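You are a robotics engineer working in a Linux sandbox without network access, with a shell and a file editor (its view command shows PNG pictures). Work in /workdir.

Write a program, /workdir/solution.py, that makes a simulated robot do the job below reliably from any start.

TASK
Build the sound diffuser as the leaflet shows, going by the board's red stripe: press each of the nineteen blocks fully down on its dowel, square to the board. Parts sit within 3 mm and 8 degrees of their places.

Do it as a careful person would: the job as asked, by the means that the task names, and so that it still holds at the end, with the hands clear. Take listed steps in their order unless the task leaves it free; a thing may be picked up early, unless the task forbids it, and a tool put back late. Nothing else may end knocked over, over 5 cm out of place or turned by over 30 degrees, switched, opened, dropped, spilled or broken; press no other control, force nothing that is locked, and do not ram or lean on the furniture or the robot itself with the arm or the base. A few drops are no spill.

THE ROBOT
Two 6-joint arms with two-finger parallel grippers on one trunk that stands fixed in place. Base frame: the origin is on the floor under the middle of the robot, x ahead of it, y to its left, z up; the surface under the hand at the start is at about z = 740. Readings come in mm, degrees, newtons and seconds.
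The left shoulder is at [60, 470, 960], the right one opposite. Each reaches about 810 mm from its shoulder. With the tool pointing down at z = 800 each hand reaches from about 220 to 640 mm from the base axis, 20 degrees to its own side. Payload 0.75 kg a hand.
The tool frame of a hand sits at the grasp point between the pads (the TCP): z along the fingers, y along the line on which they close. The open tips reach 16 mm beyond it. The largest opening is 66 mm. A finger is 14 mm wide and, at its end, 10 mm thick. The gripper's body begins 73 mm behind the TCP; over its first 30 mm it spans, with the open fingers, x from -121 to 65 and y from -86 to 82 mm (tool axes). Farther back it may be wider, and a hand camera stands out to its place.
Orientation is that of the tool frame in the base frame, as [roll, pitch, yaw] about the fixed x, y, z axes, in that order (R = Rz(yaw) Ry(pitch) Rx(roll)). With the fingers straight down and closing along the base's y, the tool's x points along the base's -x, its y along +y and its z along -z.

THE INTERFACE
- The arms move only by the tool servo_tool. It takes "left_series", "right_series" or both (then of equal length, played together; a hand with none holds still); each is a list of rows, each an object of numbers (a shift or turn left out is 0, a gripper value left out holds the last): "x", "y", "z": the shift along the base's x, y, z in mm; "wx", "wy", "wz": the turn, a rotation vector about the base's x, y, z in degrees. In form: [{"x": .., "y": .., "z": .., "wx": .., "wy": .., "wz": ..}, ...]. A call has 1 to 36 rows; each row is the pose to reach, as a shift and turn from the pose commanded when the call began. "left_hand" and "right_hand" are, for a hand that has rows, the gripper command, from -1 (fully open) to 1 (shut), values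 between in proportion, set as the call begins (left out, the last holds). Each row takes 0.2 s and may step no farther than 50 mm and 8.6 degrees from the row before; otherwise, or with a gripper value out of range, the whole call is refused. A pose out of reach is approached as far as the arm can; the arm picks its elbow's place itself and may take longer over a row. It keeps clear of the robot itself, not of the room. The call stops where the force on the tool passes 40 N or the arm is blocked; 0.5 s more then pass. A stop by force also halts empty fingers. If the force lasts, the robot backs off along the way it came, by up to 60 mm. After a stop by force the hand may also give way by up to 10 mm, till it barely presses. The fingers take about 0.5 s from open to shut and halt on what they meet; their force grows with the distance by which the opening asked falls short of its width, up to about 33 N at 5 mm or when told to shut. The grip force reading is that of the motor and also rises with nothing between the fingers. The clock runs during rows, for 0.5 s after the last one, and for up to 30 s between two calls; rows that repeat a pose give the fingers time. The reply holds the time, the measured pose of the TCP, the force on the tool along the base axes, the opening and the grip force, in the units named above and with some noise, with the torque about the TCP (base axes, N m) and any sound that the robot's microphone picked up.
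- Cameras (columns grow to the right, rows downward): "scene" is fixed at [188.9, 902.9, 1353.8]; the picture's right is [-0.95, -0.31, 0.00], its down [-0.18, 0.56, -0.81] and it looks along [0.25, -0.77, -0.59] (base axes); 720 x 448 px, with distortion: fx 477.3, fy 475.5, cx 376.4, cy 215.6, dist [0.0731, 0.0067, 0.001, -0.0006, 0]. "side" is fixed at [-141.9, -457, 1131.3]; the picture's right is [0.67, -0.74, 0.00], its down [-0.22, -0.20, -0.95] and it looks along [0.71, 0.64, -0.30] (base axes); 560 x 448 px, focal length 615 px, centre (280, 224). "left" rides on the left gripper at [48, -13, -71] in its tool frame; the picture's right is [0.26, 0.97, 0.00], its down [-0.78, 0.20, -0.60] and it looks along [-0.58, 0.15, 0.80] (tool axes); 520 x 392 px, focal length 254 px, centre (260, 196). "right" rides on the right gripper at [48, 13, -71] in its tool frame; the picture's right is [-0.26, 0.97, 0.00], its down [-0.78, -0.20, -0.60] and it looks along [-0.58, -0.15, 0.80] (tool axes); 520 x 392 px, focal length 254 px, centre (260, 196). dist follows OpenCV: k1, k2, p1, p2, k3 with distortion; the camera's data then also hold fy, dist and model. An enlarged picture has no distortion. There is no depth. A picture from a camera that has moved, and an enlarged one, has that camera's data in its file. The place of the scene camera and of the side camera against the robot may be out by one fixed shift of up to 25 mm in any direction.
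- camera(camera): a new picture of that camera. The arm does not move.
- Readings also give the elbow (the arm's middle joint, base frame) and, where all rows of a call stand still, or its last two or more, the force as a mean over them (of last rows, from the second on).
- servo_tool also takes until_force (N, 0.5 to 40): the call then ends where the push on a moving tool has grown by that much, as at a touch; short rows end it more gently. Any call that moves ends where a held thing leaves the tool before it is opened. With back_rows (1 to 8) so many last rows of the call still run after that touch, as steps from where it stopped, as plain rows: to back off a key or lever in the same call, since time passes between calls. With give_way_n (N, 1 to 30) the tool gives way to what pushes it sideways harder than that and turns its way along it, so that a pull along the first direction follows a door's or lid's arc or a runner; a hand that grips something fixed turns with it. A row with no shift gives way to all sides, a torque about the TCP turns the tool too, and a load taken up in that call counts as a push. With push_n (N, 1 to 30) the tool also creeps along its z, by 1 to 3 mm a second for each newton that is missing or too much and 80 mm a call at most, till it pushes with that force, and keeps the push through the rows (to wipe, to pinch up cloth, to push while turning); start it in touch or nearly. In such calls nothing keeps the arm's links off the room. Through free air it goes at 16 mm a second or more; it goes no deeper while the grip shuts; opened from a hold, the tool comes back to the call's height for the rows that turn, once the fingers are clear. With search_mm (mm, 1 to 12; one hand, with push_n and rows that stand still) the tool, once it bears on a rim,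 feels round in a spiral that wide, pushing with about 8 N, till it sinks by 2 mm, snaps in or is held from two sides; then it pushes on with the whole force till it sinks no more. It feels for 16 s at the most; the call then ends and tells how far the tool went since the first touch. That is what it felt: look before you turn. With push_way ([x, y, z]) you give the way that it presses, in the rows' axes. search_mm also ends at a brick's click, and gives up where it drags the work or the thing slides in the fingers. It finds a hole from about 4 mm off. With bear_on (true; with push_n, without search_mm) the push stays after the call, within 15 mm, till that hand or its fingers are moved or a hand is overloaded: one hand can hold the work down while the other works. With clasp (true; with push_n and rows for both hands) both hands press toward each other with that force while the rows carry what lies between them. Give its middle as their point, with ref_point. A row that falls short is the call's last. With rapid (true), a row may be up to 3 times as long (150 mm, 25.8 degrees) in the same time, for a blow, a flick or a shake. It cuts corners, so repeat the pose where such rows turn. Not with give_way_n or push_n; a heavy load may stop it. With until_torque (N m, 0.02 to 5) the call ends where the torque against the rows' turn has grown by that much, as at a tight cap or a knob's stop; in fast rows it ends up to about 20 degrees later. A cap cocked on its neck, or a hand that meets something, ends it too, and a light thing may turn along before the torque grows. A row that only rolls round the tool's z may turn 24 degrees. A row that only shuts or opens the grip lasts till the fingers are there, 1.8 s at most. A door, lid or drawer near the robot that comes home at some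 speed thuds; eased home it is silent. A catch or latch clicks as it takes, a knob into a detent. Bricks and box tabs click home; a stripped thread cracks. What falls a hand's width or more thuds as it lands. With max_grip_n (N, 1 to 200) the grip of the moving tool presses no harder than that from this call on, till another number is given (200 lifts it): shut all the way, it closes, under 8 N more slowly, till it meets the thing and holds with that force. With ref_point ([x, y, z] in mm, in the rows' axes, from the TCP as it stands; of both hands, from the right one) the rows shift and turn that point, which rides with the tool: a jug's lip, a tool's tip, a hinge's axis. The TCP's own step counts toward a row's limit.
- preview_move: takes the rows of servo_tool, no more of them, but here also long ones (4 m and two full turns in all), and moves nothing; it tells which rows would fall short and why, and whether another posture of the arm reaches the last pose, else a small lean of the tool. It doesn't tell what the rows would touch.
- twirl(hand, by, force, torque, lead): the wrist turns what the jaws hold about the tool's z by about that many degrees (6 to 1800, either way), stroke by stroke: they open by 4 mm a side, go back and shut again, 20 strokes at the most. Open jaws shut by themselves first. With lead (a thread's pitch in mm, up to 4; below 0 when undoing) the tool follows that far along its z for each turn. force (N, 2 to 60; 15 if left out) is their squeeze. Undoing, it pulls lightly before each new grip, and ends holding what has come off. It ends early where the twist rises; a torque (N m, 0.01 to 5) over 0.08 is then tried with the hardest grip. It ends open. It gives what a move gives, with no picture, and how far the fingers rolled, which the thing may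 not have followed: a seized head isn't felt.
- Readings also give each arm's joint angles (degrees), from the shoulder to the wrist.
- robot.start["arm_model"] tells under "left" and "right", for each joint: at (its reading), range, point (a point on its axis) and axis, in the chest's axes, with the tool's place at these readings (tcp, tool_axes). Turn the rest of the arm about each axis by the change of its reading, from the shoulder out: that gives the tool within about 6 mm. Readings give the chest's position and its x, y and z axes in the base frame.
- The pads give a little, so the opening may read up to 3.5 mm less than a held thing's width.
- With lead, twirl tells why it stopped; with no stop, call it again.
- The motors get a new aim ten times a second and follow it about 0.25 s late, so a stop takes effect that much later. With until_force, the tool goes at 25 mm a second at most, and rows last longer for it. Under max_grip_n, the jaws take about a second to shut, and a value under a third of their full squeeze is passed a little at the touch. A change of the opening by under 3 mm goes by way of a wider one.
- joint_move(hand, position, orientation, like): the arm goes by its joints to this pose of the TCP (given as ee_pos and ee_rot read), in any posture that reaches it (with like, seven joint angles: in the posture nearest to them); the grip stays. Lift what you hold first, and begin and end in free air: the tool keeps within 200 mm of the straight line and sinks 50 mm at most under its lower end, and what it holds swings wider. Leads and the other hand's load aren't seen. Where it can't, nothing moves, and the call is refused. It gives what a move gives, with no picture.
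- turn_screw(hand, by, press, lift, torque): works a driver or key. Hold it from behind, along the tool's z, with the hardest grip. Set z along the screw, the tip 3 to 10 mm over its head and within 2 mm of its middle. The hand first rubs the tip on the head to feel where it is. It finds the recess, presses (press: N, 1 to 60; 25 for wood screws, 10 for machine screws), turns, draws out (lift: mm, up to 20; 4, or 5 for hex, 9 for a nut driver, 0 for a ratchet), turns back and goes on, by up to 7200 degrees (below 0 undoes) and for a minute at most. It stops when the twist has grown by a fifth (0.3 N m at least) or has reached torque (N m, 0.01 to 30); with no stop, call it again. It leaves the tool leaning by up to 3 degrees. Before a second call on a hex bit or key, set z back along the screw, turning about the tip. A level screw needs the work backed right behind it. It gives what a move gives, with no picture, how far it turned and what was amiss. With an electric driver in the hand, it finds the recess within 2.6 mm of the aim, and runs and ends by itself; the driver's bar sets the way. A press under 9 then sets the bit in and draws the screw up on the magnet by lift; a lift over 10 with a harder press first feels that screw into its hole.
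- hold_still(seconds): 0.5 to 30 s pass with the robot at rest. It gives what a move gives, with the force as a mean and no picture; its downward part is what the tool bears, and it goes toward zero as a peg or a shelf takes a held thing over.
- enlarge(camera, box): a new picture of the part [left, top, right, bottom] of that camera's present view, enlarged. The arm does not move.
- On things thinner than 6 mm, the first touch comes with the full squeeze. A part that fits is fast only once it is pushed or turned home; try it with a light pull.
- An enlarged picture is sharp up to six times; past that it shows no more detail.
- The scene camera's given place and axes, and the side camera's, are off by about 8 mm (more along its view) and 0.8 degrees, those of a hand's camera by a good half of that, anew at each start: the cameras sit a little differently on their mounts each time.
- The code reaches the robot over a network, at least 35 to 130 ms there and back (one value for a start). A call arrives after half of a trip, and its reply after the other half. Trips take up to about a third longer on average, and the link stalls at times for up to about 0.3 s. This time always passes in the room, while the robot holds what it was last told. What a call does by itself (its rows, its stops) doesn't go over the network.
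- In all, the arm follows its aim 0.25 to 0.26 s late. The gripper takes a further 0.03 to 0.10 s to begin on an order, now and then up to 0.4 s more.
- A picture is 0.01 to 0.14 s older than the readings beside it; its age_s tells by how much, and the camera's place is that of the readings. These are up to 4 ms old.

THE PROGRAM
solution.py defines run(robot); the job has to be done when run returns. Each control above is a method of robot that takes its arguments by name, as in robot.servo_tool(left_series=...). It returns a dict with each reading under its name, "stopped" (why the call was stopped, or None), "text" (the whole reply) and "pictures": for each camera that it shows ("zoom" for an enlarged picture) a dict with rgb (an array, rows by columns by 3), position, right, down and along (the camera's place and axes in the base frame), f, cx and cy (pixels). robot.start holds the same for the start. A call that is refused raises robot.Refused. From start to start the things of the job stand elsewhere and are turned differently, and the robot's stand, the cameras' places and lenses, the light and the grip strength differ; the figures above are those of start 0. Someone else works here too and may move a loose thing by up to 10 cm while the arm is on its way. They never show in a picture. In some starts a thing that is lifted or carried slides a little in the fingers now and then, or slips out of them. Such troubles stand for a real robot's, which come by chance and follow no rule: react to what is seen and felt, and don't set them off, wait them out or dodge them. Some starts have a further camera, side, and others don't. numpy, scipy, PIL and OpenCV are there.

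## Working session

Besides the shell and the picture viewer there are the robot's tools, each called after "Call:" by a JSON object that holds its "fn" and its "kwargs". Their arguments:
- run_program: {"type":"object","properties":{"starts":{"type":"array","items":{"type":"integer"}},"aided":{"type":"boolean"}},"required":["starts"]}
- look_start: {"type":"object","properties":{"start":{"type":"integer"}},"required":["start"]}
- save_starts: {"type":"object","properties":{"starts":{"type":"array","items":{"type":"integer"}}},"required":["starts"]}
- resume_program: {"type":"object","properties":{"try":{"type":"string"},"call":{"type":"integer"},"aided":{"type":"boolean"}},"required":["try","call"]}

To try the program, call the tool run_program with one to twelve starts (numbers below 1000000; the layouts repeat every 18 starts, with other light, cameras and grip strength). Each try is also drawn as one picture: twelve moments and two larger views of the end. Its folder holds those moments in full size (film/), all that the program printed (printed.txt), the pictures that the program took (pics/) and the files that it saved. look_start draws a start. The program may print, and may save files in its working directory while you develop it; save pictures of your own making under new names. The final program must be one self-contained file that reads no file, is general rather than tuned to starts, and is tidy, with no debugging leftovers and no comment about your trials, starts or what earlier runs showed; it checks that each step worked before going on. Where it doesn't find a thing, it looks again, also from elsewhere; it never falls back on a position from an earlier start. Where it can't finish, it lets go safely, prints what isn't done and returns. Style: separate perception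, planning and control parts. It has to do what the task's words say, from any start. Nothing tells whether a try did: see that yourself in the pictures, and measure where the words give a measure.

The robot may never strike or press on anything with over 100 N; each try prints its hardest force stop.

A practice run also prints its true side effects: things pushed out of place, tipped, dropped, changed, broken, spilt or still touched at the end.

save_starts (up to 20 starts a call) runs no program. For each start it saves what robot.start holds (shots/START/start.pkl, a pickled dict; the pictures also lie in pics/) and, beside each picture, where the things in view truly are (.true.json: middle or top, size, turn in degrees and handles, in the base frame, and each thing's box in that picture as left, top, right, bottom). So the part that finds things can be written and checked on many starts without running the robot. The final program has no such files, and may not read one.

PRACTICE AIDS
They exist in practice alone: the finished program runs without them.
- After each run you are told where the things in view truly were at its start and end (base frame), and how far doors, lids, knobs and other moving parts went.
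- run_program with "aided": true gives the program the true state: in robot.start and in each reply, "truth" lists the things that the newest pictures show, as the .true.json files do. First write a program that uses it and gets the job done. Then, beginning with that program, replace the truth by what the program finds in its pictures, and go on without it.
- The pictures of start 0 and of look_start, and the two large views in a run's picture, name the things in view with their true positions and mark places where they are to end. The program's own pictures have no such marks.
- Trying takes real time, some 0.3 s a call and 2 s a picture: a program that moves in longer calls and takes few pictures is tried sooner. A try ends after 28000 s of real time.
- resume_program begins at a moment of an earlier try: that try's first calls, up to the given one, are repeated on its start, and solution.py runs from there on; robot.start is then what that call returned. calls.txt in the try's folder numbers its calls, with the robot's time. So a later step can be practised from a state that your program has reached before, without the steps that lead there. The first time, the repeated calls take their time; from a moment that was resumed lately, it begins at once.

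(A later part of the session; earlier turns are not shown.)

```bash
cd /workdir && ls && wc -l src/* && cat dev/mk.sh && cat src/a_head* src/b_shapes* src/c_percept*
```

```text
dev
old
pics
runs
shots
solution.py
src
start0
tile.py
v
   130 src/a_head.py
   230 src/b_shapes.py
   377 src/c_percept.py
   278 src/d_find.py
   342 src/e_map.py
    72 src/f_kin.py
   381 src/g_plan.py
   153 src/h_control.py
   423 src/j_job.py
  2386 total
#!/bin/sh
cd /workdir
if [ "$1" = final ]; then cat src/[a-z]_*.py > solution.py; else cat src/[a-z]_*.py dev/hooks.py > solution.py; fi
python3 -c "import ast;ast.parse(open('solution.py').read())" && wc -l solution.py
"""Builds the sound diffuser: nineteen blocks pressed onto the dowels of a board.

The parts of this file, in order: geometry, the kit and the hand as shapes,
perception, planning, control, and the job itself.
Lengths are in mm; angles are in radians unless a name or a comment says degrees.
"""
import itertools
import re
from collections import Counter
from dataclasses import dataclass
from functools import cached_property, lru_cache

import cv2
import numpy as np
from scipy.spatial.transform import Rotation

DEG = np.pi / 180
QUARTER = np.pi / 2


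# ======================================================================================
# Geometry: poses are 4 x 4 matrices; a twist is a shift and a rotation vector
# ======================================================================================

def pose_of(rotation=None, position=None):
    pose = np.eye(4)
    if rotation is not None:
        pose[:3, :3] = rotation
    if position is not None:
        pose[:3, 3] = position
    return pose


def rotation_of(vector):
    return cv2.Rodrigues(np.asarray(vector, float))[0]


def vector_of(rotation):
    return Rotation.from_matrix(rotation).as_rotvec()


def turned(x=0.0, y=0.0, z=0.0):
    return pose_of(rotation_of([x, y, z]))


def shifted(x=0.0, y=0.0, z=0.0):
    return pose_of(position=[x, y, z])


def inverse(pose):
    return pose_of(pose[:3, :3].T, -pose[:3, :3].T @ pose[:3, 3])


def carry(pose, points):
    return np.asarray(points, float) @ pose[:3, :3].T + pose[:3, 3]


def nudged(pose, twist):
    """The pose shifted along the outer axes and turned about its own origin."""
    return pose_of(rotation_of(twist[3:]) @ pose[:3, :3], pose[:3, 3] + twist[:3])


def twist_between(start, end):
    return np.r_[end[:3, 3] - start[:3, 3], vector_of(end[:3, :3] @ start[:3, :3].T)]


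def yaw_of(pose):
    return np.arctan2(pose[1, 0], pose[0, 0])


def wrapped(angle, period=2 * np.pi):
    return (angle + period / 2) % period - period / 2


def unit(vectors):
    return vectors / np.maximum(np.linalg.norm(vectors, axis=-1, keepdims=True), 1e-9)


def spread(shift=0.0, lift=0.0, tilt=0.0, yaw=0.0):
    """Standard deviations of a pose: sideways, up, tilt (degrees) and yaw (degrees)."""
    return np.maximum([shift, shift, lift, tilt * DEG, tilt * DEG, yaw * DEG],
                      [1e-3, 1e-3, 1e-3, 1e-5, 1e-5, 1e-5])


CORNER_SIGNS = np.array(list(itertools.product((-1, 1), repeat=3)), float)


def box_corners(low, high):
    low, high = np.asarray(low, float), np.asarray(high, float)
    return (low + high) / 2 + CORNER_SIGNS * (high - low) / 2


def planes_of(corners):
    """The six faces (outward normal, offset) of a solid with corners ordered as a box's."""
    planes = []
    for axis, side in itertools.product(range(3), (-1, 1)):
        face = corners[CORNER_SIGNS[:, axis] == side]
        normal = unit(np.cross(face[3] - face[0], face[2] - face[1]))
        normal *= np.sign(normal @ (face.mean(0) - corners.mean(0)))
        planes.append(np.r_[normal, (face @ normal).max()])
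    return np.array(planes)


def carry_planes(pose, planes):
    normals = planes[..., :3] @ pose[:3, :3].T
    return np.concatenate([normals, (planes[..., 3] + normals @ pose[:3, 3])[..., None]], -1)


def blocked(eye, points, solids, margin):
    """For each point and each convex solid: does the solid stand in the line of sight?"""
    room = solids[..., 3] + margin - solids[..., :3] @ eye
    rate = np.einsum("nk,mfk->nmf", points - eye, solids[..., :3])
    share = room / np.where(np.abs(rate) < 1e-9, 1e-9, rate)
    enter = np.where(rate < 0, share, 0.0).max(-1)
    leave = np.where(rate >= 0, share, 1.0).min(-1)
    return np.maximum(enter, 0.0) < np.minimum(leave, 1.0)


def gap_between(points, boxes):
    """The least distance from the points to the boxes; negative where one is inside."""
    if len(boxes) == 0:
        return np.inf
    beyond = (points @ boxes[..., :3].reshape(-1, 3).T).reshape(len(points), -1, 6) - boxes[..., 3]
    outside = np.sqrt((np.maximum(beyond, 0) ** 2).sum(2))
    return float((outside + np.minimum(beyond.max(2), 0)).min())


def grid_of(xs, ys, height):
    """Points on a level plane, as an array of len(ys) x len(xs) x 3."""
    return np.stack(np.meshgrid(xs, ys, [float(height)]), -1)[:, :, 0]


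# ======================================================================================
# Shapes of the kit and of the hand
# ======================================================================================

TABLE_Z = 740.0
SIDE = 34.0
BEVEL = 0.2                               # a block's rounded edges show that far inside its outline
HEIGHTS = {"white": 25.0, "yellow": 50.0, "blue": 75.0, "black": 100.0}   # the leaflet's order
COUNTS = {"white": 5, "yellow": 5, "blue": 5, "black": 4}

BOARD_HALF = np.array([100.0, 104.0])     # the stripe lies along the board's -y edge
BOARD_TOP = 18.0
STRIPE_HALF, STRIPE_Y = np.array([60.0, 5.0]), -96.5
PITCH, GRID_Y = 36.0, 4.0
DOWEL_RADIUS, DOWEL_LENGTH = 4.0, 13.0
CELLS = tuple(itertools.product(range(-2, 3), repeat=2))

CARD_HALF_WIDTH, CARD_HEIGHT, CARD_LEAN = 210.5, 305.0, 60 * DEG
PRINT_MIDDLE, PRINT_SCALE = np.array([129.2, 65.2]), 0.5    # the card's view from above

TIP_Z = 16.0
PAD_Z = TIP_Z - 8                         # the middle of what the pads grip with
FULL_OPENING = 66.0


def cell_centre(cell):
    """A cell is (column, row), both from -2 to 2; row -2 lies at the stripe."""
    return np.array([cell[0] * PITCH, cell[1] * PITCH + GRID_Y])


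def seat_pose(cell, colour):
    """Where a block of that colour sits on the board when it is fully down."""
    return shifted(*cell_centre(cell), BOARD_TOP + HEIGHTS[colour] / 2)


@dataclass
class Shape:
    """Points on a thing's edges, and the boxes that it is made of."""
    points: np.ndarray      # N x 3
    tangents: np.ndarray    # N x 3
    normals: np.ndarray     # N x 2 x 3: the two faces that meet there
    spans: np.ndarray       # N x 2 x 3: the way across each of these faces
    owner: np.ndarray       # N: the box that each point lies on
    corners: np.ndarray     # M x 8 x 3

    def __post_init__(self):
        self.solids = np.array([planes_of(box) for box in self.corners])


def box_edges(low, high, spacing):
    """Rows of (point, tangent, normals, spans, owner) along the twelve edges of a box."""
    low, high = np.asarray(low, float), np.asarray(high, float)
    size, axes, rows = high - low, np.eye(3), []
    for along, a, b in ((0, 1, 2), (1, 2, 0), (2, 0, 1)):
        count = max(2, int(round((size / spacing)[along])))
        for sa, sb, k in itertools.product((-1, 1), (-1, 1), range(count)):
            step = (k + 1) / (count + 1) - 0.5
            point = (low + high) / 2 + size * (axes[along] * step + (axes[a] * sa + axes[b] * sb) / 2)
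            rows.append((point, axes[along], [axes[a] * sa, axes[b] * sb],
                         [-axes[b] * sb * size, -axes[a] * sa * size], 0))
    return rows


def drawn_edges(line, height, spacing, owner=0):
    """Such rows along a line that is drawn on the top of a box."""
    rows = []
    for start, end in zip(line, line[1:]):
        start, end = np.r_[start, height], np.r_[end, height]
        count = max(1, int(np.linalg.norm(end - start) / spacing))
        rows += [(start + (end - start) * (k + 0.5) / count, unit(end - start),
                  [(0, 0, 1.0)] * 2, np.zeros((2, 3)), owner) for k in range(count)]
    return rows


def rectangle(middle, half):
    """A closed line whose last side is the one at -y."""
    return middle + np.array([(1, -1), (1, 1), (-1, 1), (-1, -1), (1, -1)]) * half


def shape_of(rows, boxes):
    return Shape(*map(np.array, zip(*rows)), np.array([box_corners(*box) for box in boxes]))


@lru_cache(maxsize=None)
def board_shape(bare_dowels=()):
    """The board with its stripe, and with dowels in the given cells."""
    slab = [*-BOARD_HALF, 0], [*BOARD_HALF, BOARD_TOP]
    rows = box_edges(*slab, 4.5) + drawn_edges(rectangle((0, STRIPE_Y), STRIPE_HALF)[:4], BOARD_TOP, 5.0)
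    boxes, top = [slab], BOARD_TOP + DOWEL_LENGTH
    angles = np.arange(11) * np.pi / 5
    for cell in bare_dowels:
        middle = cell_centre(cell)
        rim = middle + DOWEL_RADIUS * np.c_[np.cos(angles), np.sin(angles)]
        rows += drawn_edges(rim, top - 0.5, 5.0, len(boxes))
        boxes.append(([*middle - DOWEL_RADIUS, BOARD_TOP], [*middle + DOWEL_RADIUS, top]))
    return shape_of(rows, boxes)


@lru_cache(maxsize=None)
def leaflet_shape():
    """The card about the middle of its lower edge: x to the reader's right, y up the page."""
    half = np.array([CARD_HALF_WIDTH, CARD_HEIGHT / 2])
    rows = drawn_edges(rectangle((0, half[1]), half), 0.0, 16.0)
    rows += drawn_edges(rectangle(PRINT_MIDDLE, BOARD_HALF * PRINT_SCALE), 0.0, 6.0)
    return shape_of(rows, [([-half[0], 0, -40], [half[0], CARD_HEIGHT, 0])])


def block_half(colour):
    return np.array([SIDE, SIDE, HEIGHTS[colour]]) / 2


@lru_cache(maxsize=None)
def block_shape(colour, even=False):
    """A block about its middle, with the hole facing -z. If even, all edges have as many points."""
    half = block_half(colour)
    shape = shape_of(box_edges(-half, half, half / 7 if even else 3.8), [(-half, half)])
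    shape.points -= shape.normals.sum(1) * np.where(shape.tangents[:, 2:], BEVEL, BEVEL / 3)
    return shape


def blade_section(depth):
    """A finger's half width and its inner and outer face, that far behind the tip."""
    return 5.06 + 0.25 * depth, 0.48 + 0.05 * depth, 1.97 + 0.31 * depth


def finger_solids(opening):
    """What the fingers hide from the hand's camera, in the tool frame."""
    pieces = []
    for side in (-1, 1):
        blade = []
        for sx, sy, sz in CORNER_SIGNS:
            depth = 0.0 if sz > 0 else 85.0
            half, inner, outer = blade_section(depth)
            blade.append([sx * half, opening / 2 + (outer if sy > 0 else inner), TIP_Z - depth])
        root = box_corners([-27, opening / 2 + 2, -80], [27, opening / 2 + 27, -42])
        pieces += [np.array(blade) * [1, side, 1], root * [1, side, 1]]
    return np.array([planes_of(piece) for piece in pieces])


def finger_outline(opening):
    """The fingers' outline as their camera sees it: points, tangents and the way inward."""
    def far(depth, side):
        half, inner, _ = blade_section(depth)
        return np.array([-half, side * (opening / 2 + inner), TIP_Z - depth])

    def near(depth, side):
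        half, _, outer = blade_section(depth)
        return np.array([half, side * (opening / 2 + outer), TIP_Z - depth])

    rows = []
    for side in (-1, 1):
        for depth in np.arange(1.5, 36.0):
            rows.append((far(depth, side), unit(far(1, side) - far(0, side)), (1, 0, 0)))
            rows.append((near(depth, side), unit(near(1, side) - near(0, side)), (-1, 0, 0)))
        for share in np.linspace(-0.7, 0.7, 30):
            rows.append((far(0, side) * [share, 1, 1], (1, 0, 0), (0, 0, -1)))
    return [np.array(column, float) for column in zip(*rows)]


def box_skin(low, high, spacing):
    """Points all over the surface of a box."""
    lines = [np.linspace(a, b, int((b - a) / spacing) + 2) for a, b in zip(low, high)]
    points = np.array(list(itertools.product(*lines)))
    return points[(np.isclose(points, low) | np.isclose(points, high)).any(1)]


@lru_cache(maxsize=None)
def block_skin(colour, inset=0.0):
    return box_skin(inset - block_half(colour), block_half(colour) - inset, 12)


@lru_cache(maxsize=None)
def hand_skin(opening):
    """Points on the outside of the hand, in the tool frame."""
    finger = []
    for depth in np.arange(0.0, 91.0, 6.0):
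        half = np.interp(depth, (6, 50, 60, 72, 80), (7, 22, 30, 30, 22))
        outer = np.interp(depth, (17, 62), (9.5, 31))
        finger += [(x, opening / 2 + y, TIP_Z - depth) for x in np.linspace(-half, half, 5) for y in (0, outer)]
    rail = box_skin([-24, -86, -106], [24, 86, -73], 16)
    camera = box_skin([24, -32, -108], [67, 32, -70], 18)
    bracket = box_skin([-123, -40, -150], [-45, 40, -98], 20)
    wrist = box_skin([-45, -45, -230], [45, 45, -92], 30)
    return np.concatenate([finger, np.multiply(finger, [1, -1, 1]), rail, camera, bracket, wrist])


class Thing:
    """A rigid thing. Its pose is given in its parent's frame, or else in the map's."""

    size = 6    # numbers in a correction of its pose

    def __init__(self, shape, pose, colour=None, parent=None):
        self.shape, self.pose, self.colour, self.parent = shape, pose, colour, parent

    def adjust(self, twist):
        self.pose = nudged(self.pose, twist)

    @property
    def placed(self):
        """The pose in the map."""
        return self.pose if self.parent is None else self.parent.pose @ self.pose

    @property
    def middle(self):
        return self.placed[:3, 3]

    @property
    def corners(self):
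        return carry(self.placed, self.shape.corners[0])

    @property
    def solids(self):
        return carry_planes(self.placed, self.shape.solids)


def new_block(colour, pose, parent=None):
    return Thing(block_shape(colour), pose, colour, parent)


def stands_upright(block):
    return block.placed[2, 2] > 0.8


def face_points(block):
    """Sixteen points spread over each face of a block, from the face that looks up to the one below."""
    pose, square = block.placed, np.array(list(itertools.product(np.linspace(-0.7, 0.7, 4), repeat=2)))
    faces = sorted(itertools.product(range(3), (-1, 1)), key=lambda face: -pose[2, face[0]] * face[1])
    return carry(pose, [np.insert(square, axis, side, axis=1) * block_half(block.colour) for axis, side in faces])


# ======================================================================================
# Perception: pictures, and fitting shapes to their edges
# ======================================================================================

EDGE_CONTRAST = 0.06
EDGE_BINS = 12
NO_SOLIDS = np.zeros((0, 6, 4))


def sample(image, pixels, method=cv2.INTER_LINEAR):
    """The image's values at an array of (column, row) places; zero outside."""
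    flat = np.clip(pixels, -1e4, 1e4).reshape(-1, 2).astype(np.float32)
    width = 1024
    grid = np.zeros((len(flat) // width + 1, width, 2), np.float32)
    grid.reshape(-1, 2)[:len(flat)] = flat
    values = cv2.remap(image, grid, None, method).reshape(-1, *image.shape[2:])
    return values[:len(flat)].reshape(*pixels.shape[:-1], *image.shape[2:])


def saturated(contrast):
< truncated lines 408-482 >
...mask of the pixels that neither the riders nor these things cover."""
        mask = self.past_riders.copy()
        for thing in things:
            pixels = self.project(thing.corners)
            if np.abs(pixels).max() < 3000:
                cv2.fillConvexPoly(mask, cv2.convexHull(np.round(pixels).astype(np.int32)), 0.0)
        return mask

    @cached_property
    def colours(self):
        """A mask for each colour of the kit, and one for the bare table."""
        tint = cv2.GaussianBlur(self.smooth, (0, 0), 0.8) / self.grey.astype(np.float32)
        red, green, blue = np.maximum(tint, 0.02).transpose(2, 0, 1)
        light, green, blue = tint.max(2), green / red, blue / red
        around = self._local_light(light, (blue > 0.8) & (blue < 1.2) & (light > 0.62) & (self.past_riders > 0.9))
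        masks = {
            "white": (light > 1.15 * around) & (blue > 0.78) & (blue < 0.99),
            "yellow": (blue < 0.43) & (green > 0.58) & (light > 0.35),
            "blue": (blue > 1.4) & (light > 0.25),
            "black": (light < 0.68) & (blue > 0.72) & (blue < 1.35),
            "red": (green < 0.52) & (light > 0.45),
            "brown": (blue > 0.38) & (blue < 0.7) & (green > 0.6) & (green < 0.82),
            "table": (light > 0.55) & (light < 1.4) & (blue > 0.91) & (blue < 1.12) & (green > 0.94),
        }
        return {name: mask.astype(np.float32) for name, mask in masks.items()}

    def _local_light(self, light, greyish):
        """The middling brightness of what is greyish within some two blocks' width of each pixel."""
        width = int(90 * self.f / max(self.eye[2] - TABLE_Z - 25, 80)) // 8 * 2 + 1
        levels = np.arange(0.6, 2.2, 0.05)
        light, greyish = light[::4, ::4], greyish[::4, ::4].astype(np.float32)
        half = cv2.blur(greyish, (width, width)) / 2
        above = sum(cv2.blur(greyish * (light > level), (width, width)) > half for level in levels)
        return cv2.resize(np.float32(0.575 + 0.05 * above), tuple(map(int, self.size)))

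    def edge_maps(self, blur):
        """For each direction, how strong an edge lies at or near each pixel."""
        if blur not in self._edge_maps:
            dx, dy = self.slopes
            xx, xy, yy = [(a * b).sum(2) for a, b in ((dx, dx), (dx, dy), (dy, dy))]
            maps = []
            for angle in np.arange(EDGE_BINS) * np.pi / EDGE_BINS:
                c, s = float(np.cos(angle)), float(np.sin(angle))
                normal = np.maximum(c * c * xx + 2 * c * s * xy + s * s * yy, 0)
                other = np.maximum(xx + yy - normal, 0)
                strength = saturated((np.sqrt(normal) - 1.5 * np.sqrt(other)) / self.level)
                maps.append(cv2.GaussianBlur(cv2.dilate(strength, disc(blur)), (0, 0), 0.6 * blur))
            self._edge_maps[blur] = np.array(maps)
        return self._edge_maps[blur]

    def edge_strength(self, pixels, normals, blur):
        bins = np.round(np.arctan2(normals[..., 1], normals[..., 0]) / np.pi * EDGE_BINS).astype(int)
        at = np.clip(np.round(pixels), 0, self.size - 1).astype(int)
        return self.edge_maps(blur)[bins % EDGE_BINS, at[..., 1], at[..., 0]]

    def edge_peaks(self, pixels, normals, reach):
        """Along each normal: the offsets of the picture's edges, and their strengths."""
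        steps = np.arange(-reach - 0.5, reach + 0.6, 0.5)
        line = pixels[:, None] + normals[:, None] * steps[None, :, None]
        dx, dy = [sample(slope, line, cv2.INTER_CUBIC) for slope in self.slopes]
        nx, ny = normals[:, 0, None, None], normals[:, 1, None, None]
        slope = np.linalg.norm(dx * nx + dy * ny, axis=2)
        skew = np.linalg.norm(dy * nx - dx * ny, axis=2)
        before, here, after = slope[:, :-2], slope[:, 1:-1], slope[:, 2:]
        peak = (here >= before) & (here > after)
        fine = (after - before) / np.maximum(2 * (2 * here - before - after), 1e-6)
        contrast = (here - 1.5 * skew[:, 1:-1]) / sample(self.level, line[:, 1:-1]).clip(25)
        return steps[1:-1] + 0.5 * np.clip(fine, -1, 1), np.where(peak, contrast, 0.0)


@dataclass
class Edges:
    """The edge points of some things that a view should show."""
    thing: np.ndarray       # for each point, the index of its thing
    local: np.ndarray
    tangents: np.ndarray

    def in_map(self, things):
        poses = np.array([thing.placed for thing in things])[self.thing]
        turn = poses[:, :3, :3]
        return (np.einsum("nij,nj->ni", turn, self.local) + poses[:, :3, 3],
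                np.einsum("nij,nj->ni", turn, self.tangents))


def facing_edges(view, thing):
    """Which of a thing's edge points face the camera and stand clear of its other edges."""
    shape, pose = thing.shape, thing.placed
    facing = np.einsum("nfk,nk->nf", shape.normals, carry(inverse(pose), view.eye) - shape.points) > 0
    points = carry(pose, shape.points)
    pixels, normals = view.across(points, shape.tangents @ pose[:3, :3].T)
    opposite = view.project(points[:, None] + shape.spans @ pose[:3, :3].T)
    narrow = np.abs(np.einsum("nfk,nk->nf", opposite - pixels[:, None], normals)) < 3.0
    crowded = (narrow & shape.spans.any(2)).any(1) & facing.all(1)
    return facing.any(1) & ~crowded


def visible_edges(view, things, others=(), framed=True):
    """Unless framed, neither the picture's border nor the riders hide anything."""
    solids = [thing.solids for thing in (*things, *others)]
    first = np.cumsum([0] + [len(group) for group in solids])
    solids = np.concatenate(solids + [carry_planes(view.pose, view.riders)] * framed)
    index, local, tangents = [], [], []
    for k, thing in enumerate(things):
        points = carry(thing.placed, thing.shape.points)
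        chosen = np.flatnonzero(facing_edges(view, thing) & (view.inside(view.project(points)) | (not framed)))
        near = points[chosen] + 2.5 * unit(view.eye - points[chosen])
        hidden = blocked(view.eye, near, solids, 0.6)
        hidden[np.arange(len(chosen)), first[k] + thing.shape.owner[chosen]] = False
        chosen = chosen[~hidden.any(1)]
        index.append(np.full(len(chosen), k))
        local.append(thing.shape.points[chosen])
        tangents.append(thing.shape.tangents[chosen])
    return Edges(*map(np.concatenate, (index, local, tangents)))


def pixel_gradients(view, points, normals):
    """How far each pixel moves along its normal as its point moves in the map."""
    local = (points - view.eye) @ view.pose[:3, :3]
    depth = np.maximum(local[:, 2:], 1.0)
    inward = -(normals * local[:, :2]).sum(1, keepdims=True) / depth
    return (np.c_[normals, inward] * view.f / depth) @ view.pose[:3, :3].T


def twist_columns(gradients, points, origin):
    return np.c_[gradients, np.cross(points - origin, gradients)]


def edge_jacobian(view, things, edges, points, normals):
    gradients = pixel_gradients(view, points, normals)
    matrix = np.zeros((len(points), 6 + 6 * len(things)))
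    matrix[:, :6] = -twist_columns(gradients, points, view.eye)
    for k, thing in enumerate(things):
        mine = edges.thing == k
        columns = twist_columns(gradients[mine], points[mine], thing.middle)
        if thing.parent is not None:
            columns = columns @ np.kron(np.eye(2), thing.parent.pose[:3, :3])
            if thing.parent in things:
                p = things.index(thing.parent)
                matrix[mine, 6 * p + 6:6 * p + 12] = twist_columns(
                    gradients[mine], points[mine], thing.parent.middle)
        matrix[mine, 6 * k + 6:6 * k + 12] = columns
    return matrix


@dataclass
class Fit:
    """How well a fit came out: for each thing, the edge points sought and the share that was found."""
    sought: dict
    found: dict
    step: np.ndarray            # the camera's twist from its prior pose, then each thing's
    covariance: np.ndarray

    def count(self, *things):
        return sum(self.sought.get(thing, 0) for thing in things)

    def share(self, *things):
        return sum(self.found.get(thing, 0) * self.count(thing) for thing in things) / max(self.count(*things), 1)


def refine(view, things, covariance, others=(), reaches=(7, 4, 2), priors=None):
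    """Moves the camera and the things, as far as the covariance allows, till their edges match."""
    def from_priors():
        poses = [view.pose] + [thing.pose for thing in things]
        return np.concatenate([twist_between(prior, now) for prior, now in zip(priors, poses)])

    priors = priors or [view.pose] + [thing.pose for thing in things]
    firmness = np.linalg.inv(covariance)
    for reach in reaches:
        edges = visible_edges(view, things, others)
        start, normals = view.across(*edges.in_map(things))
        offsets, contrasts = view.edge_peaks(start, normals, reach)
        appeal = saturated(contrasts) * np.sqrt(np.clip(contrasts, 0, 0.25))
        rows = np.arange(len(start))
        for width in np.geomspace(reach * 0.7, max(reach * 0.3, 0.7), 4):
            points, _ = edges.in_map(things)
            gaps = offsets - ((view.project(points) - start) * normals).sum(1)[:, None]
            best = (appeal * np.exp(-0.5 * (gaps / width) ** 2)).argmax(1)
            gap, strength = gaps[rows, best], saturated(contrasts[rows, best])
            weight = np.sqrt(strength) / (1 + (gap / width) ** 2) / (0.7 * width)
            matrix = edge_jacobian(view, things, edges, points, normals) * weight[:, None]
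            normal = matrix.T @ matrix + firmness
            step = np.linalg.solve(normal, matrix.T @ (gap * weight) - firmness @ from_priors())
            view.pose = nudged(view.pose, step[:6])
            for thing, twist in zip(things, step[6:].reshape(-1, 6)):
                thing.adjust(twist)
    hits = (np.abs(gap) < 1.0) * np.minimum(2 * strength, 1)
    shares = {}
    for k, thing in enumerate(things):
        mine = edges.thing == k
        faint = (thing.colour == "white") & (points[mine, 2] < thing.middle[2] + 11)    # its sides are as grey as the table
        shares[thing] = np.average(hits[mine], weights=1 - 0.7 * faint) if mine.any() else 0.0
    return Fit(dict(zip(things, np.bincount(edges.thing, minlength=len(things)))), shares,
               from_priors(), np.linalg.inv(normal))


def refine_one(view, thing, sigma, others=(), reaches=(5, 3, 2), camera_sigma=spread()):
    return refine(view, [thing], np.diag(np.r_[camera_sigma, sigma] ** 2), others, reaches)


def best_shift(view, things, reach, blur):
    """The shift in pixels that lays the things best on their edges and colours, and its score."""
    edges = visible_edges(view, things)
    if len(edges.thing) == 0:
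        return np.zeros(2), 0.0
    pixels, normals = view.across(*edges.in_map(things))
    thinning = len(pixels) // 300 + 1
    steps = np.arange(-(reach // blur), reach // blur + 1) * blur
    shifts = np.stack(np.meshgrid(steps, steps), -1).reshape(-1, 1, 2)
    scores = view.edge_strength(pixels[::thinning] + shifts, normals[::thinning], blur).mean(1)
    faces = [(thing.colour, face_points(thing)[0]) for thing in things if thing.colour]
    matches = [sample(view.colours[colour], view.project(face[::3]) + shifts).mean(1)
               for colour, face in faces if view.shows(face, things).mean() > 0.7]
    scores += np.sum(matches, 0) / (len(matches) + 4)
    scores *= 1 - 0.1 * (shifts[:, 0] ** 2).sum(1) / reach ** 2
    return shifts[scores.argmax(), 0], scores.max()


def aim_camera(view, things, doubt):
    """Turns the believed camera, by up to so many degrees, till the known things match."""
    start, tries = view.pose, []
    blur = 2 if doubt < 4 else 3
    for roll in np.arange(-(doubt // 2), doubt // 2 + 1) * 1.5 * DEG:
        view.pose = start @ turned(z=roll)
        shift, score = best_shift(view, things, int(doubt * DEG * view.f), blur)
        tries.append((score - 0.1 * abs(roll), view.pose @ turned(x=shift[1] / view.f, y=-shift[0] / view.f)))
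    view.pose = max(tries, key=lambda entry: entry[0])[1]


def search(view, things, turns, places, blur, free, most=110):
    """Gives the first thing the turn and the place at which the things' edges match best."""
    root, middle, best = things[0], places.mean(0), (0.0, things[0].pose)
    for turn in turns:
        root.pose = shifted(*middle) @ turn
        points, tangents = visible_edges(view, things, framed=False).in_map(things)
        thinning = len(points) // most + 1
        pixels, normals = view.across(points[::thinning] + (places - middle)[:, None], tangents[::thinning])
        seen = sample(free, pixels) > 0.5
        scores = (view.edge_strength(pixels, normals, blur) * seen).sum(1)
        scores /= np.maximum(seen.sum(1), 0.6 * seen.shape[1] + 1)
        if scores.max() > best[0]:
            best = scores.max(), shifted(*places[scores.argmax()]) @ turn
    score, root.pose = best
    return score


def fit_fingers(view, nominal, outline):
    """Moves the camera in the tool frame till the fingers' outline matches; gives the share that does."""
    points, tangents, _ = outline
    firmness = np.diag(spread(5, 5, 0.4, 0.4) ** -2)
    for reach in (6, 4, 3, 2, 2):
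        pixels, normals = view.across(points, tangents)
        offsets, contrasts = view.edge_peaks(pixels, normals, reach)
        gap, contrast = offsets[np.arange(len(points)), contrasts.argmax(1)], contrasts.max(1)
        weight = (contrast > 0.12) * view.inside(pixels) / (1 + (3 * gap / reach) ** 2) / (0.4 * reach)
        matrix = -twist_columns(pixel_gradients(view, points, normals), points, view.eye) * weight[:, None]
        pull = firmness @ twist_between(view.pose, nominal)
        view.pose = nudged(view.pose, np.linalg.solve(matrix.T @ matrix + firmness, matrix.T @ (gap * weight) + pull))
    return float(((contrast > 0.12) & (np.abs(gap) < 1.2)).mean())


def calibrate_mount(pictures, nominal, opening):
    """The camera's true pose in the tool frame, and its merit.

    In the mean of pictures from several places, the fingers alone stay sharp.
    """
    view = View(dict(pictures[0], rgb=np.mean([picture["rgb"] for picture in pictures], 0)))
    points, tangents, inward = outline = finger_outline(opening)
    view.pose = nominal
    shifts = np.array([s for s in itertools.product(np.arange(-15, 15.1, 1.5), repeat=3) if np.linalg.norm(s) < 17])
    brightness = cv2.GaussianBlur(np.clip(view.rgb.max(2), 30, 70), (0, 0), 1.5)
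    outer, inner = [sample(brightness, view.project(points + way * inward - shifts[:, None])) for way in (-1.2, 1.2)]
    scores = (outer - inner).mean(1) / 40 + view.edge_strength(
        *view.across(points - shifts[:, None], tangents), 3).mean(1)
    tries = []
    for _ in range(8):
        shift = shifts[scores.argmax()]
        scores[np.linalg.norm(shifts - shift, axis=1) < 4] = -np.inf
        view.pose = shifted(*shift) @ nominal
        tries.append((fit_fingers(view, nominal, outline), view.pose))
    merit, mount = max(tries, key=lambda entry: entry[0])
    return mount, merit
```

```bash
cd /workdir && cat src/d_find* 
```

```text
# ======================================================================================
# Perception: finding the kit and reading the leaflet
# ======================================================================================

STEP = 2.5
WORK_X, WORK_Y = np.arange(200.0, 780.0, STEP), np.arange(-480.0, 780.0, STEP)
ON_TABLE = spread(0, 0.15, 0.1, 0)
RESTING, LEANING = ON_TABLE + spread(4, yaw=6), spread(8, 10, 8, 8)      # doubts about a block just found
STANDING, LYING, UPSIDE_DOWN = np.eye(4), turned(y=QUARTER), turned(y=np.pi)


def grid_place(points):
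    """The column and row of the work area's grid under each point."""
    return (points[..., :2] - [WORK_X[0], WORK_Y[0]]) / STEP


def footprints(things):
    """A mask of the work area's grid under the things."""
    mask = np.zeros((len(WORK_Y), len(WORK_X)), np.uint8)
    for thing in things:
        cv2.fillConvexPoly(mask, cv2.convexHull(np.round(grid_place(thing.corners)).astype(np.int32)), 1)
    return mask


def rest_height(colour, lie):
    """How high the middle of a block is over the table."""
    return np.abs(lie[2, :3]) @ block_half(colour)


def yaw_turns(first, last, step, lie=STANDING):
    """A lie turned about the vertical; the three numbers are in degrees."""
    return [turned(z=yaw * DEG) @ lie for yaw in np.arange(first, last, step)]


def table_grey(views):
    """The middling colour of what is grey in the middle of the work area."""
    grid = grid_of(np.arange(320, 600, 8), np.arange(-250, 550, 8), TABLE_Z)
    colours = np.concatenate([sample(view.smooth, view.project(grid))[
        sample(view.past_riders, view.project(grid)) > 0.9] for view in views])
    return np.median(colours[np.ptp(colours, axis=1) < 0.35 * colours.max(1)], axis=0)


def patches(view, mask, height, width):
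    """Lays a mask on a level; gives the places of its patches that are so wide, nearest first."""
    grid = grid_of(WORK_X, WORK_Y, height)
    fill = cv2.blur(sample(mask, view.project(grid)), (int(width / STEP),) * 2)
    steep = np.linalg.norm(grid[..., :2] - view.eye[:2], axis=2) < 1.8 * (view.eye[2] - height)
    count, labels = cv2.connectedComponents(((fill > 0.88) & steep).astype(np.uint8))
    groups = [grid[labels == k] for k in range(1, count)]
    return sorted(groups, key=lambda places: np.linalg.norm(places.mean(0) - view.eye))


def find_board(view, camera_sigma):
    """The board, by its red stripe and its outline. The believed camera is levelled on it."""
    believed, sigma = view.pose, ON_TABLE + spread(50, yaw=20)
    for places in patches(view, view.colours["red"] * view.past_riders, TABLE_Z + BOARD_TOP, 5):
        middle = places.mean(0)
        way = np.linalg.svd(places - middle, full_matrices=False)[2][0]
        if not 50 < np.ptp(places @ way) < 150:
            continue
        poses = [shifted(*middle) @ turned(z=np.arctan2(*way[1::-1] * sign)) @ shifted(y=-STRIPE_Y)
                 for sign in (-1, 1)]
        wood = grid_of(np.arange(-80, 81, 20), np.arange(-80, 81, 20), 0)
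        pose = max(poses, key=lambda p: sample(view.colours["brown"], view.project(carry(p, wood))).sum())
        board, yaw = Thing(board_shape(), pose), yaw_of(pose) / DEG
        near = carry(pose, grid_of(np.arange(-40, 41, 2.5), np.arange(-9, 10, 3), -BOARD_TOP)).reshape(-1, 3)
        outline = view.of_mask(cv2.morphologyEx(view.colours["brown"], cv2.MORPH_OPEN, disc(1)))
        search(outline, [board], yaw_turns(yaw - 6, yaw + 7, 2), near, 4, view.past_riders)
        rough = refine_one(outline, board, sigma, (), (14, 9, 5, 3), camera_sigma)
        view.pose = outline.pose
        fit = refine_one(view, board, sigma, (), (4, 3, 2), camera_sigma)
        if fit.count(board) > 100 and rough.share(board) > 0.7 and fit.share(board) > 0.62:
            return board
        view.pose = believed
    return None


def follow_board(view, board, seated, others):
    """Finds a board that has been shifted, with all that sits on it; tells whether it did."""
    before, things = board.pose, [board] + seated
    yaw, steps = yaw_of(before) / DEG, np.arange(-120, 121, 5.0)
    near = (board.middle + grid_of(steps, steps, 0)).reshape(-1, 3)
    for turns, blur in ((yaw_turns(yaw - 30, yaw + 31, 3), 5), (None, 2)):
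        if turns is None:
            turns = [turn @ pose_of(board.pose[:3, :3]) for turn in yaw_turns(-3, 3.1, 1)]
            near = (board.middle + grid_of(steps / 15, steps / 15, 0)[::3, ::3]).reshape(-1, 3)
        search(view, things, turns, near, blur, view.past(others))
    sigmas = np.concatenate([spread(), ON_TABLE + spread(8, yaw=4)] + [spread()] * len(seated))
    fit = refine(view, things, np.diag(sigmas ** 2), others)
    if fit.count(*things) > 80 and fit.share(*things) > 0.65:
        return True
    board.pose = before
    return False


def find_leaflet(view, board, others):
    """The card that stands near the board and faces the robot."""
    lean = turned(x=CARD_LEAN)
    card = Thing(leaflet_shape(), lean)
    places = grid_of(np.arange(90, 330, 7), np.arange(-220, 221, 7), 1).reshape(-1, 3) + board.middle
    panel = [*PRINT_MIDDLE, 0] + grid_of(np.arange(-40, 41, 20), np.arange(-40, 41, 20), 0).reshape(-1, 3)
    free = view.past(others)
    printed = free * sum(view.colours[name] for name in ("yellow", "blue", "brown"))
    tries = []
    for turn in yaw_turns(-126, -53, 4, lean):
        likely = places[sample(printed, view.project(places[:, None] + carry(turn, panel))).mean(1) > 0.4]
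        if len(likely):
            tries.append((search(view, [card], [turn], likely, 4, free), card.pose))
    for _, card.pose in sorted(tries, key=lambda entry: -entry[0])[:3]:
        fit = refine_one(view, card, spread(10, 1, 0.7, 4), others, (8, 5, 3, 2))
        if fit.count(card) > 70 and fit.share(card) > 0.72:
            return card
    return None


def colour_share(view, block, others):
    """How much of a block's top is in sight, and how much of its top, or else its sides, has its colour."""
    points = face_points(block)[:5].reshape(-1, 3)
    seen = view.shows(points, [block] + [other for other in others if other is not block])
    coloured = sample(view.colours[block.colour], view.project(points)) * seen
    return seen[:16].mean(), max(coloured[:16].sum() / max(seen[:16].sum(), 1), coloured[16:].sum() / max(seen[16:].sum(), 14))


def stands_free(block, others):
    core = carry(block.placed, block_skin(block.colour, 3.0))
    return gap_between(core, np.concatenate([NO_SOLIDS] + [thing.solids for thing in others])) > 0


def block_merit(view, block, others, sigma, reaches=(5, 3, 2)):
    """Fits a supposed block; gives the share of its edges that are there, or 0 if it is unlikely."""
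    fit = refine_one(view, block, sigma, others, reaches)
    whole = facing_edges(view, block).sum()
    seen, coloured = colour_share(view, block, others)
    likely = fit.count(block) > 0.55 * whole and seen > 0.6 and coloured > 0.8 and stands_free(block, others)
    return fit.share(block) * likely


def find_resting(view, colour, lie, known):
    """Unknown blocks of one colour that rest flat on the table in one lie, each with its merit."""
    height = rest_height(colour, lie)
    turns = yaw_turns(0, 90 if lie is STANDING else 180, 6, lie)
    levels = (height, 12 - height) if colour == "black" else (height,)      # a black top may glare
    blur = 2 if view.eye[2] - TABLE_Z > 250 else 3
    found, tried = {}, [np.full(3, np.inf)]
    while True:
        others = known + list(found)
        free = view.past([thing for thing in others if thing.colour])
        groups = [places - [0, 0, level] for level in levels
                  for places in patches(view, view.colours[colour] * free, TABLE_Z + height + level, 18)]
        count = len(tried)
        for places in groups:
            places = places[np.linalg.norm(places[:, None] - tried, axis=2).min(1) > 14]
            if not 3 < len(places) < 1500:
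                continue
            block = new_block(colour, lie)
            if search(view, [block], turns, places[::len(places) // 500 + 1], blur, free) < 0.5:
                tried += list(places[::4])
                continue
            tried.append(block.middle)
            merit = block_merit(view, block, others, RESTING)
            if merit > 0.68:
                found[block] = merit
                break
        if len(tried) == count or len(tried) > 1500:
            return found


@lru_cache(maxsize=None)
def leaning_turns():
    """Turns that spread over all the ways that a block can lean."""
    return [turn for lean in np.arange(0, 91, 11.25) * DEG for spin in np.arange(0, 90, 15) * DEG
            for turn in yaw_turns(0, 360, 360 / (1 + int(33 * np.sin(lean))), turned(y=lean) @ turned(z=spin))]


def find_leaning(view, colour, known, area):
    """Unknown blocks of one colour that lie anyhow within an area of the grid, each with its merit."""
    free = view.past([thing for thing in known if thing.colour])
    mask = cv2.morphologyEx((view.colours[colour] * free > 0.9).astype(np.uint8), cv2.MORPH_OPEN, disc(2))
    count, labels, sizes, middles = cv2.connectedComponentsWithStats(mask)
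    steps = np.arange(-15 - HEIGHTS[colour] // 30 * 3, 25, 3)
    sideways = carry(pose_of(view.pose[:3, :3]), grid_of(steps, steps, 0).reshape(-1, 3))
    found = {}
    for k in range(1, count):
        place = view.point_at(middles[k], TABLE_Z + 35)
        size = sizes[k, cv2.CC_STAT_AREA] * ((place - view.eye) @ view.pose[:3, 2] / view.f) ** 2
        if sample(area.astype(np.float32), grid_place(place)) < 0.5 or not 400 < size < 2000 + 75 * HEIGHTS[colour]:
            continue
        probe, starts = new_block(colour, STANDING), []
        for turn in leaning_turns():
            heights = TABLE_Z + rest_height(colour, turn) + np.array([3, 22, 42])
            places = np.concatenate([view.point_at(middles[k], height) + sideways for height in heights])
            starts.append((search(view, [probe], [turn], places, 3, free, 40), probe.pose))
        tries = []
        for _, start in sorted(starts, key=lambda entry: -entry[0])[:30]:
            block = new_block(colour, start)
            merit = block_merit(view, block, known, LEANING, (7, 4, 3, 2))
            unexplained = view.past([block])[labels == k].mean()
            tries.append(((merit - unexplained) * (block.corners[:, 2].min() > TABLE_Z - 6), block))
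        merit, block = max(tries, key=lambda entry: entry[0])
        if merit > 0.7:
            found[block] = merit
    return found


def hole_contrast(view, block, end, others):
    """How much darker the middle of a block's upper (1) or lower (-1) end is; None if it does not show well."""
    angles = np.arange(12) * np.pi / 6
    ring = np.c_[np.cos(angles), np.sin(angles), np.zeros(12)]
    middle = [0, 0, end * HEIGHTS[block.colour] / 2]
    inner, outer = [carry(block.placed, middle + ring * radius) for radius in (1.8, 9)]
    sight = view.eye - inner.mean(0)
    if end * block.placed[:3, 2] @ sight * view.f / (sight @ sight) < 0.55 or not view.shows(outer, others).all():
        return None
    inner, outer = [np.median(sample(view.smooth, view.project(points)).sum(1)) for points in (inner, outer)]
    return 1 - inner / outer


def fit_load(view, mount, load, others):
    """How a block lies in the fingers, also if it has slid or swung: the share that matches, and the pose."""
    def fitted(pose, reaches):
        probe.pose = pose
        return refine_one(view, probe, sigma, others, reaches).share(probe), probe.pose

    believed, view.pose = view.pose, mount
    others = [Thing(thing.shape, mount @ inverse(believed) @ thing.placed) for thing in others]
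    probe = Thing(block_shape(load.colour, even=True), load.pose)
    sigma = np.array([3, 1, 4, 1.5 * DEG, 4 * DEG, 1.5 * DEG])
    best = fitted(load.pose, (9, 5, 3, 2))
    if best[0] < 0.85:
        length = HEIGHTS[load.colour] / 2 + 8
        pads = grid_of(np.arange(-19, 19.1, 1.2), np.arange(-length, length, 1.2), 0)[..., [0, 2, 1]]
        starts = []
        for pitch, part in itertools.product(np.arange(-40, 41, 4) * DEG, np.array_split(pads, int(length / 12))):
            turn = turned(y=pitch) @ pose_of(load.pose[:3, :3])
            places = [0, load.pose[1, 3], PAD_Z] - carry(turn, part.reshape(-1, 3))
            starts.append((search(view, [probe], [turn], places, 3, view.past_riders), probe.pose))
        for _, start in sorted(starts, key=lambda entry: -entry[0])[:6]:
            share, pose = fitted(start, (5, 3, 2))
            best = max(best, (share - 0.04, pose), key=lambda entry: entry[0])
    view.pose = believed
    return best


def printed_colour(tint):
    """The colour of a square on the card, given as a share of the paper's; None for bare board."""
    light, blue = tint.max(), tint[2] / tint[0]
    if blue > 1.45:
        return "blue"
    if light > 0.6:
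        return "yellow" if blue < 0.6 else "white"
    return None if blue < 0.76 else "black"


def plan_points(card, points):
    """Where points of the board's plane lie in the card's view from above."""
    flat = PRINT_MIDDLE + PRINT_SCALE * np.asarray(points, float)
    return carry(card.pose, np.c_[flat, np.zeros(len(flat))])


def read_plan(view, card, others):
    """The colour for each cell, as the card's view from above shows it; None if unreadable."""
    def colour_at(points, turn=np.eye(2)):
        points = plan_points(card, np.asarray(points) @ turn.T)
        colours = sample(view.smooth, view.project(points))[view.shows(points, others)]
        return np.median(colours, axis=0) if 2 * len(colours) >= len(points) else np.full(3, np.nan)

    paper = colour_at([(x, y) for x in (-120, 120) for y in range(-90, 91, 20)])
    turns = [turned(z=k * QUARTER)[:2, :2] for k in range(4)]
    stripes = np.array([colour_at([(x, STRIPE_Y) for x in range(-50, 51, 10)], turn) for turn in turns])
    patch = np.array(list(itertools.product((-7, 0, 7), repeat=2)))
    turn = turns[np.nan_to_num(stripes[:, 0] / stripes[:, 1]).argmax()]
    tints = np.array([colour_at(cell_centre(cell) + patch, turn) for cell in CELLS]) / paper
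    if np.isnan(tints).any() or np.isnan(stripes).any():
        return None
    plan = {cell: colour for cell, colour in zip(CELLS, map(printed_colour, tints)) if colour}
    return plan if all(list(plan.values()).count(c) == n for c, n in COUNTS.items()) else None
```

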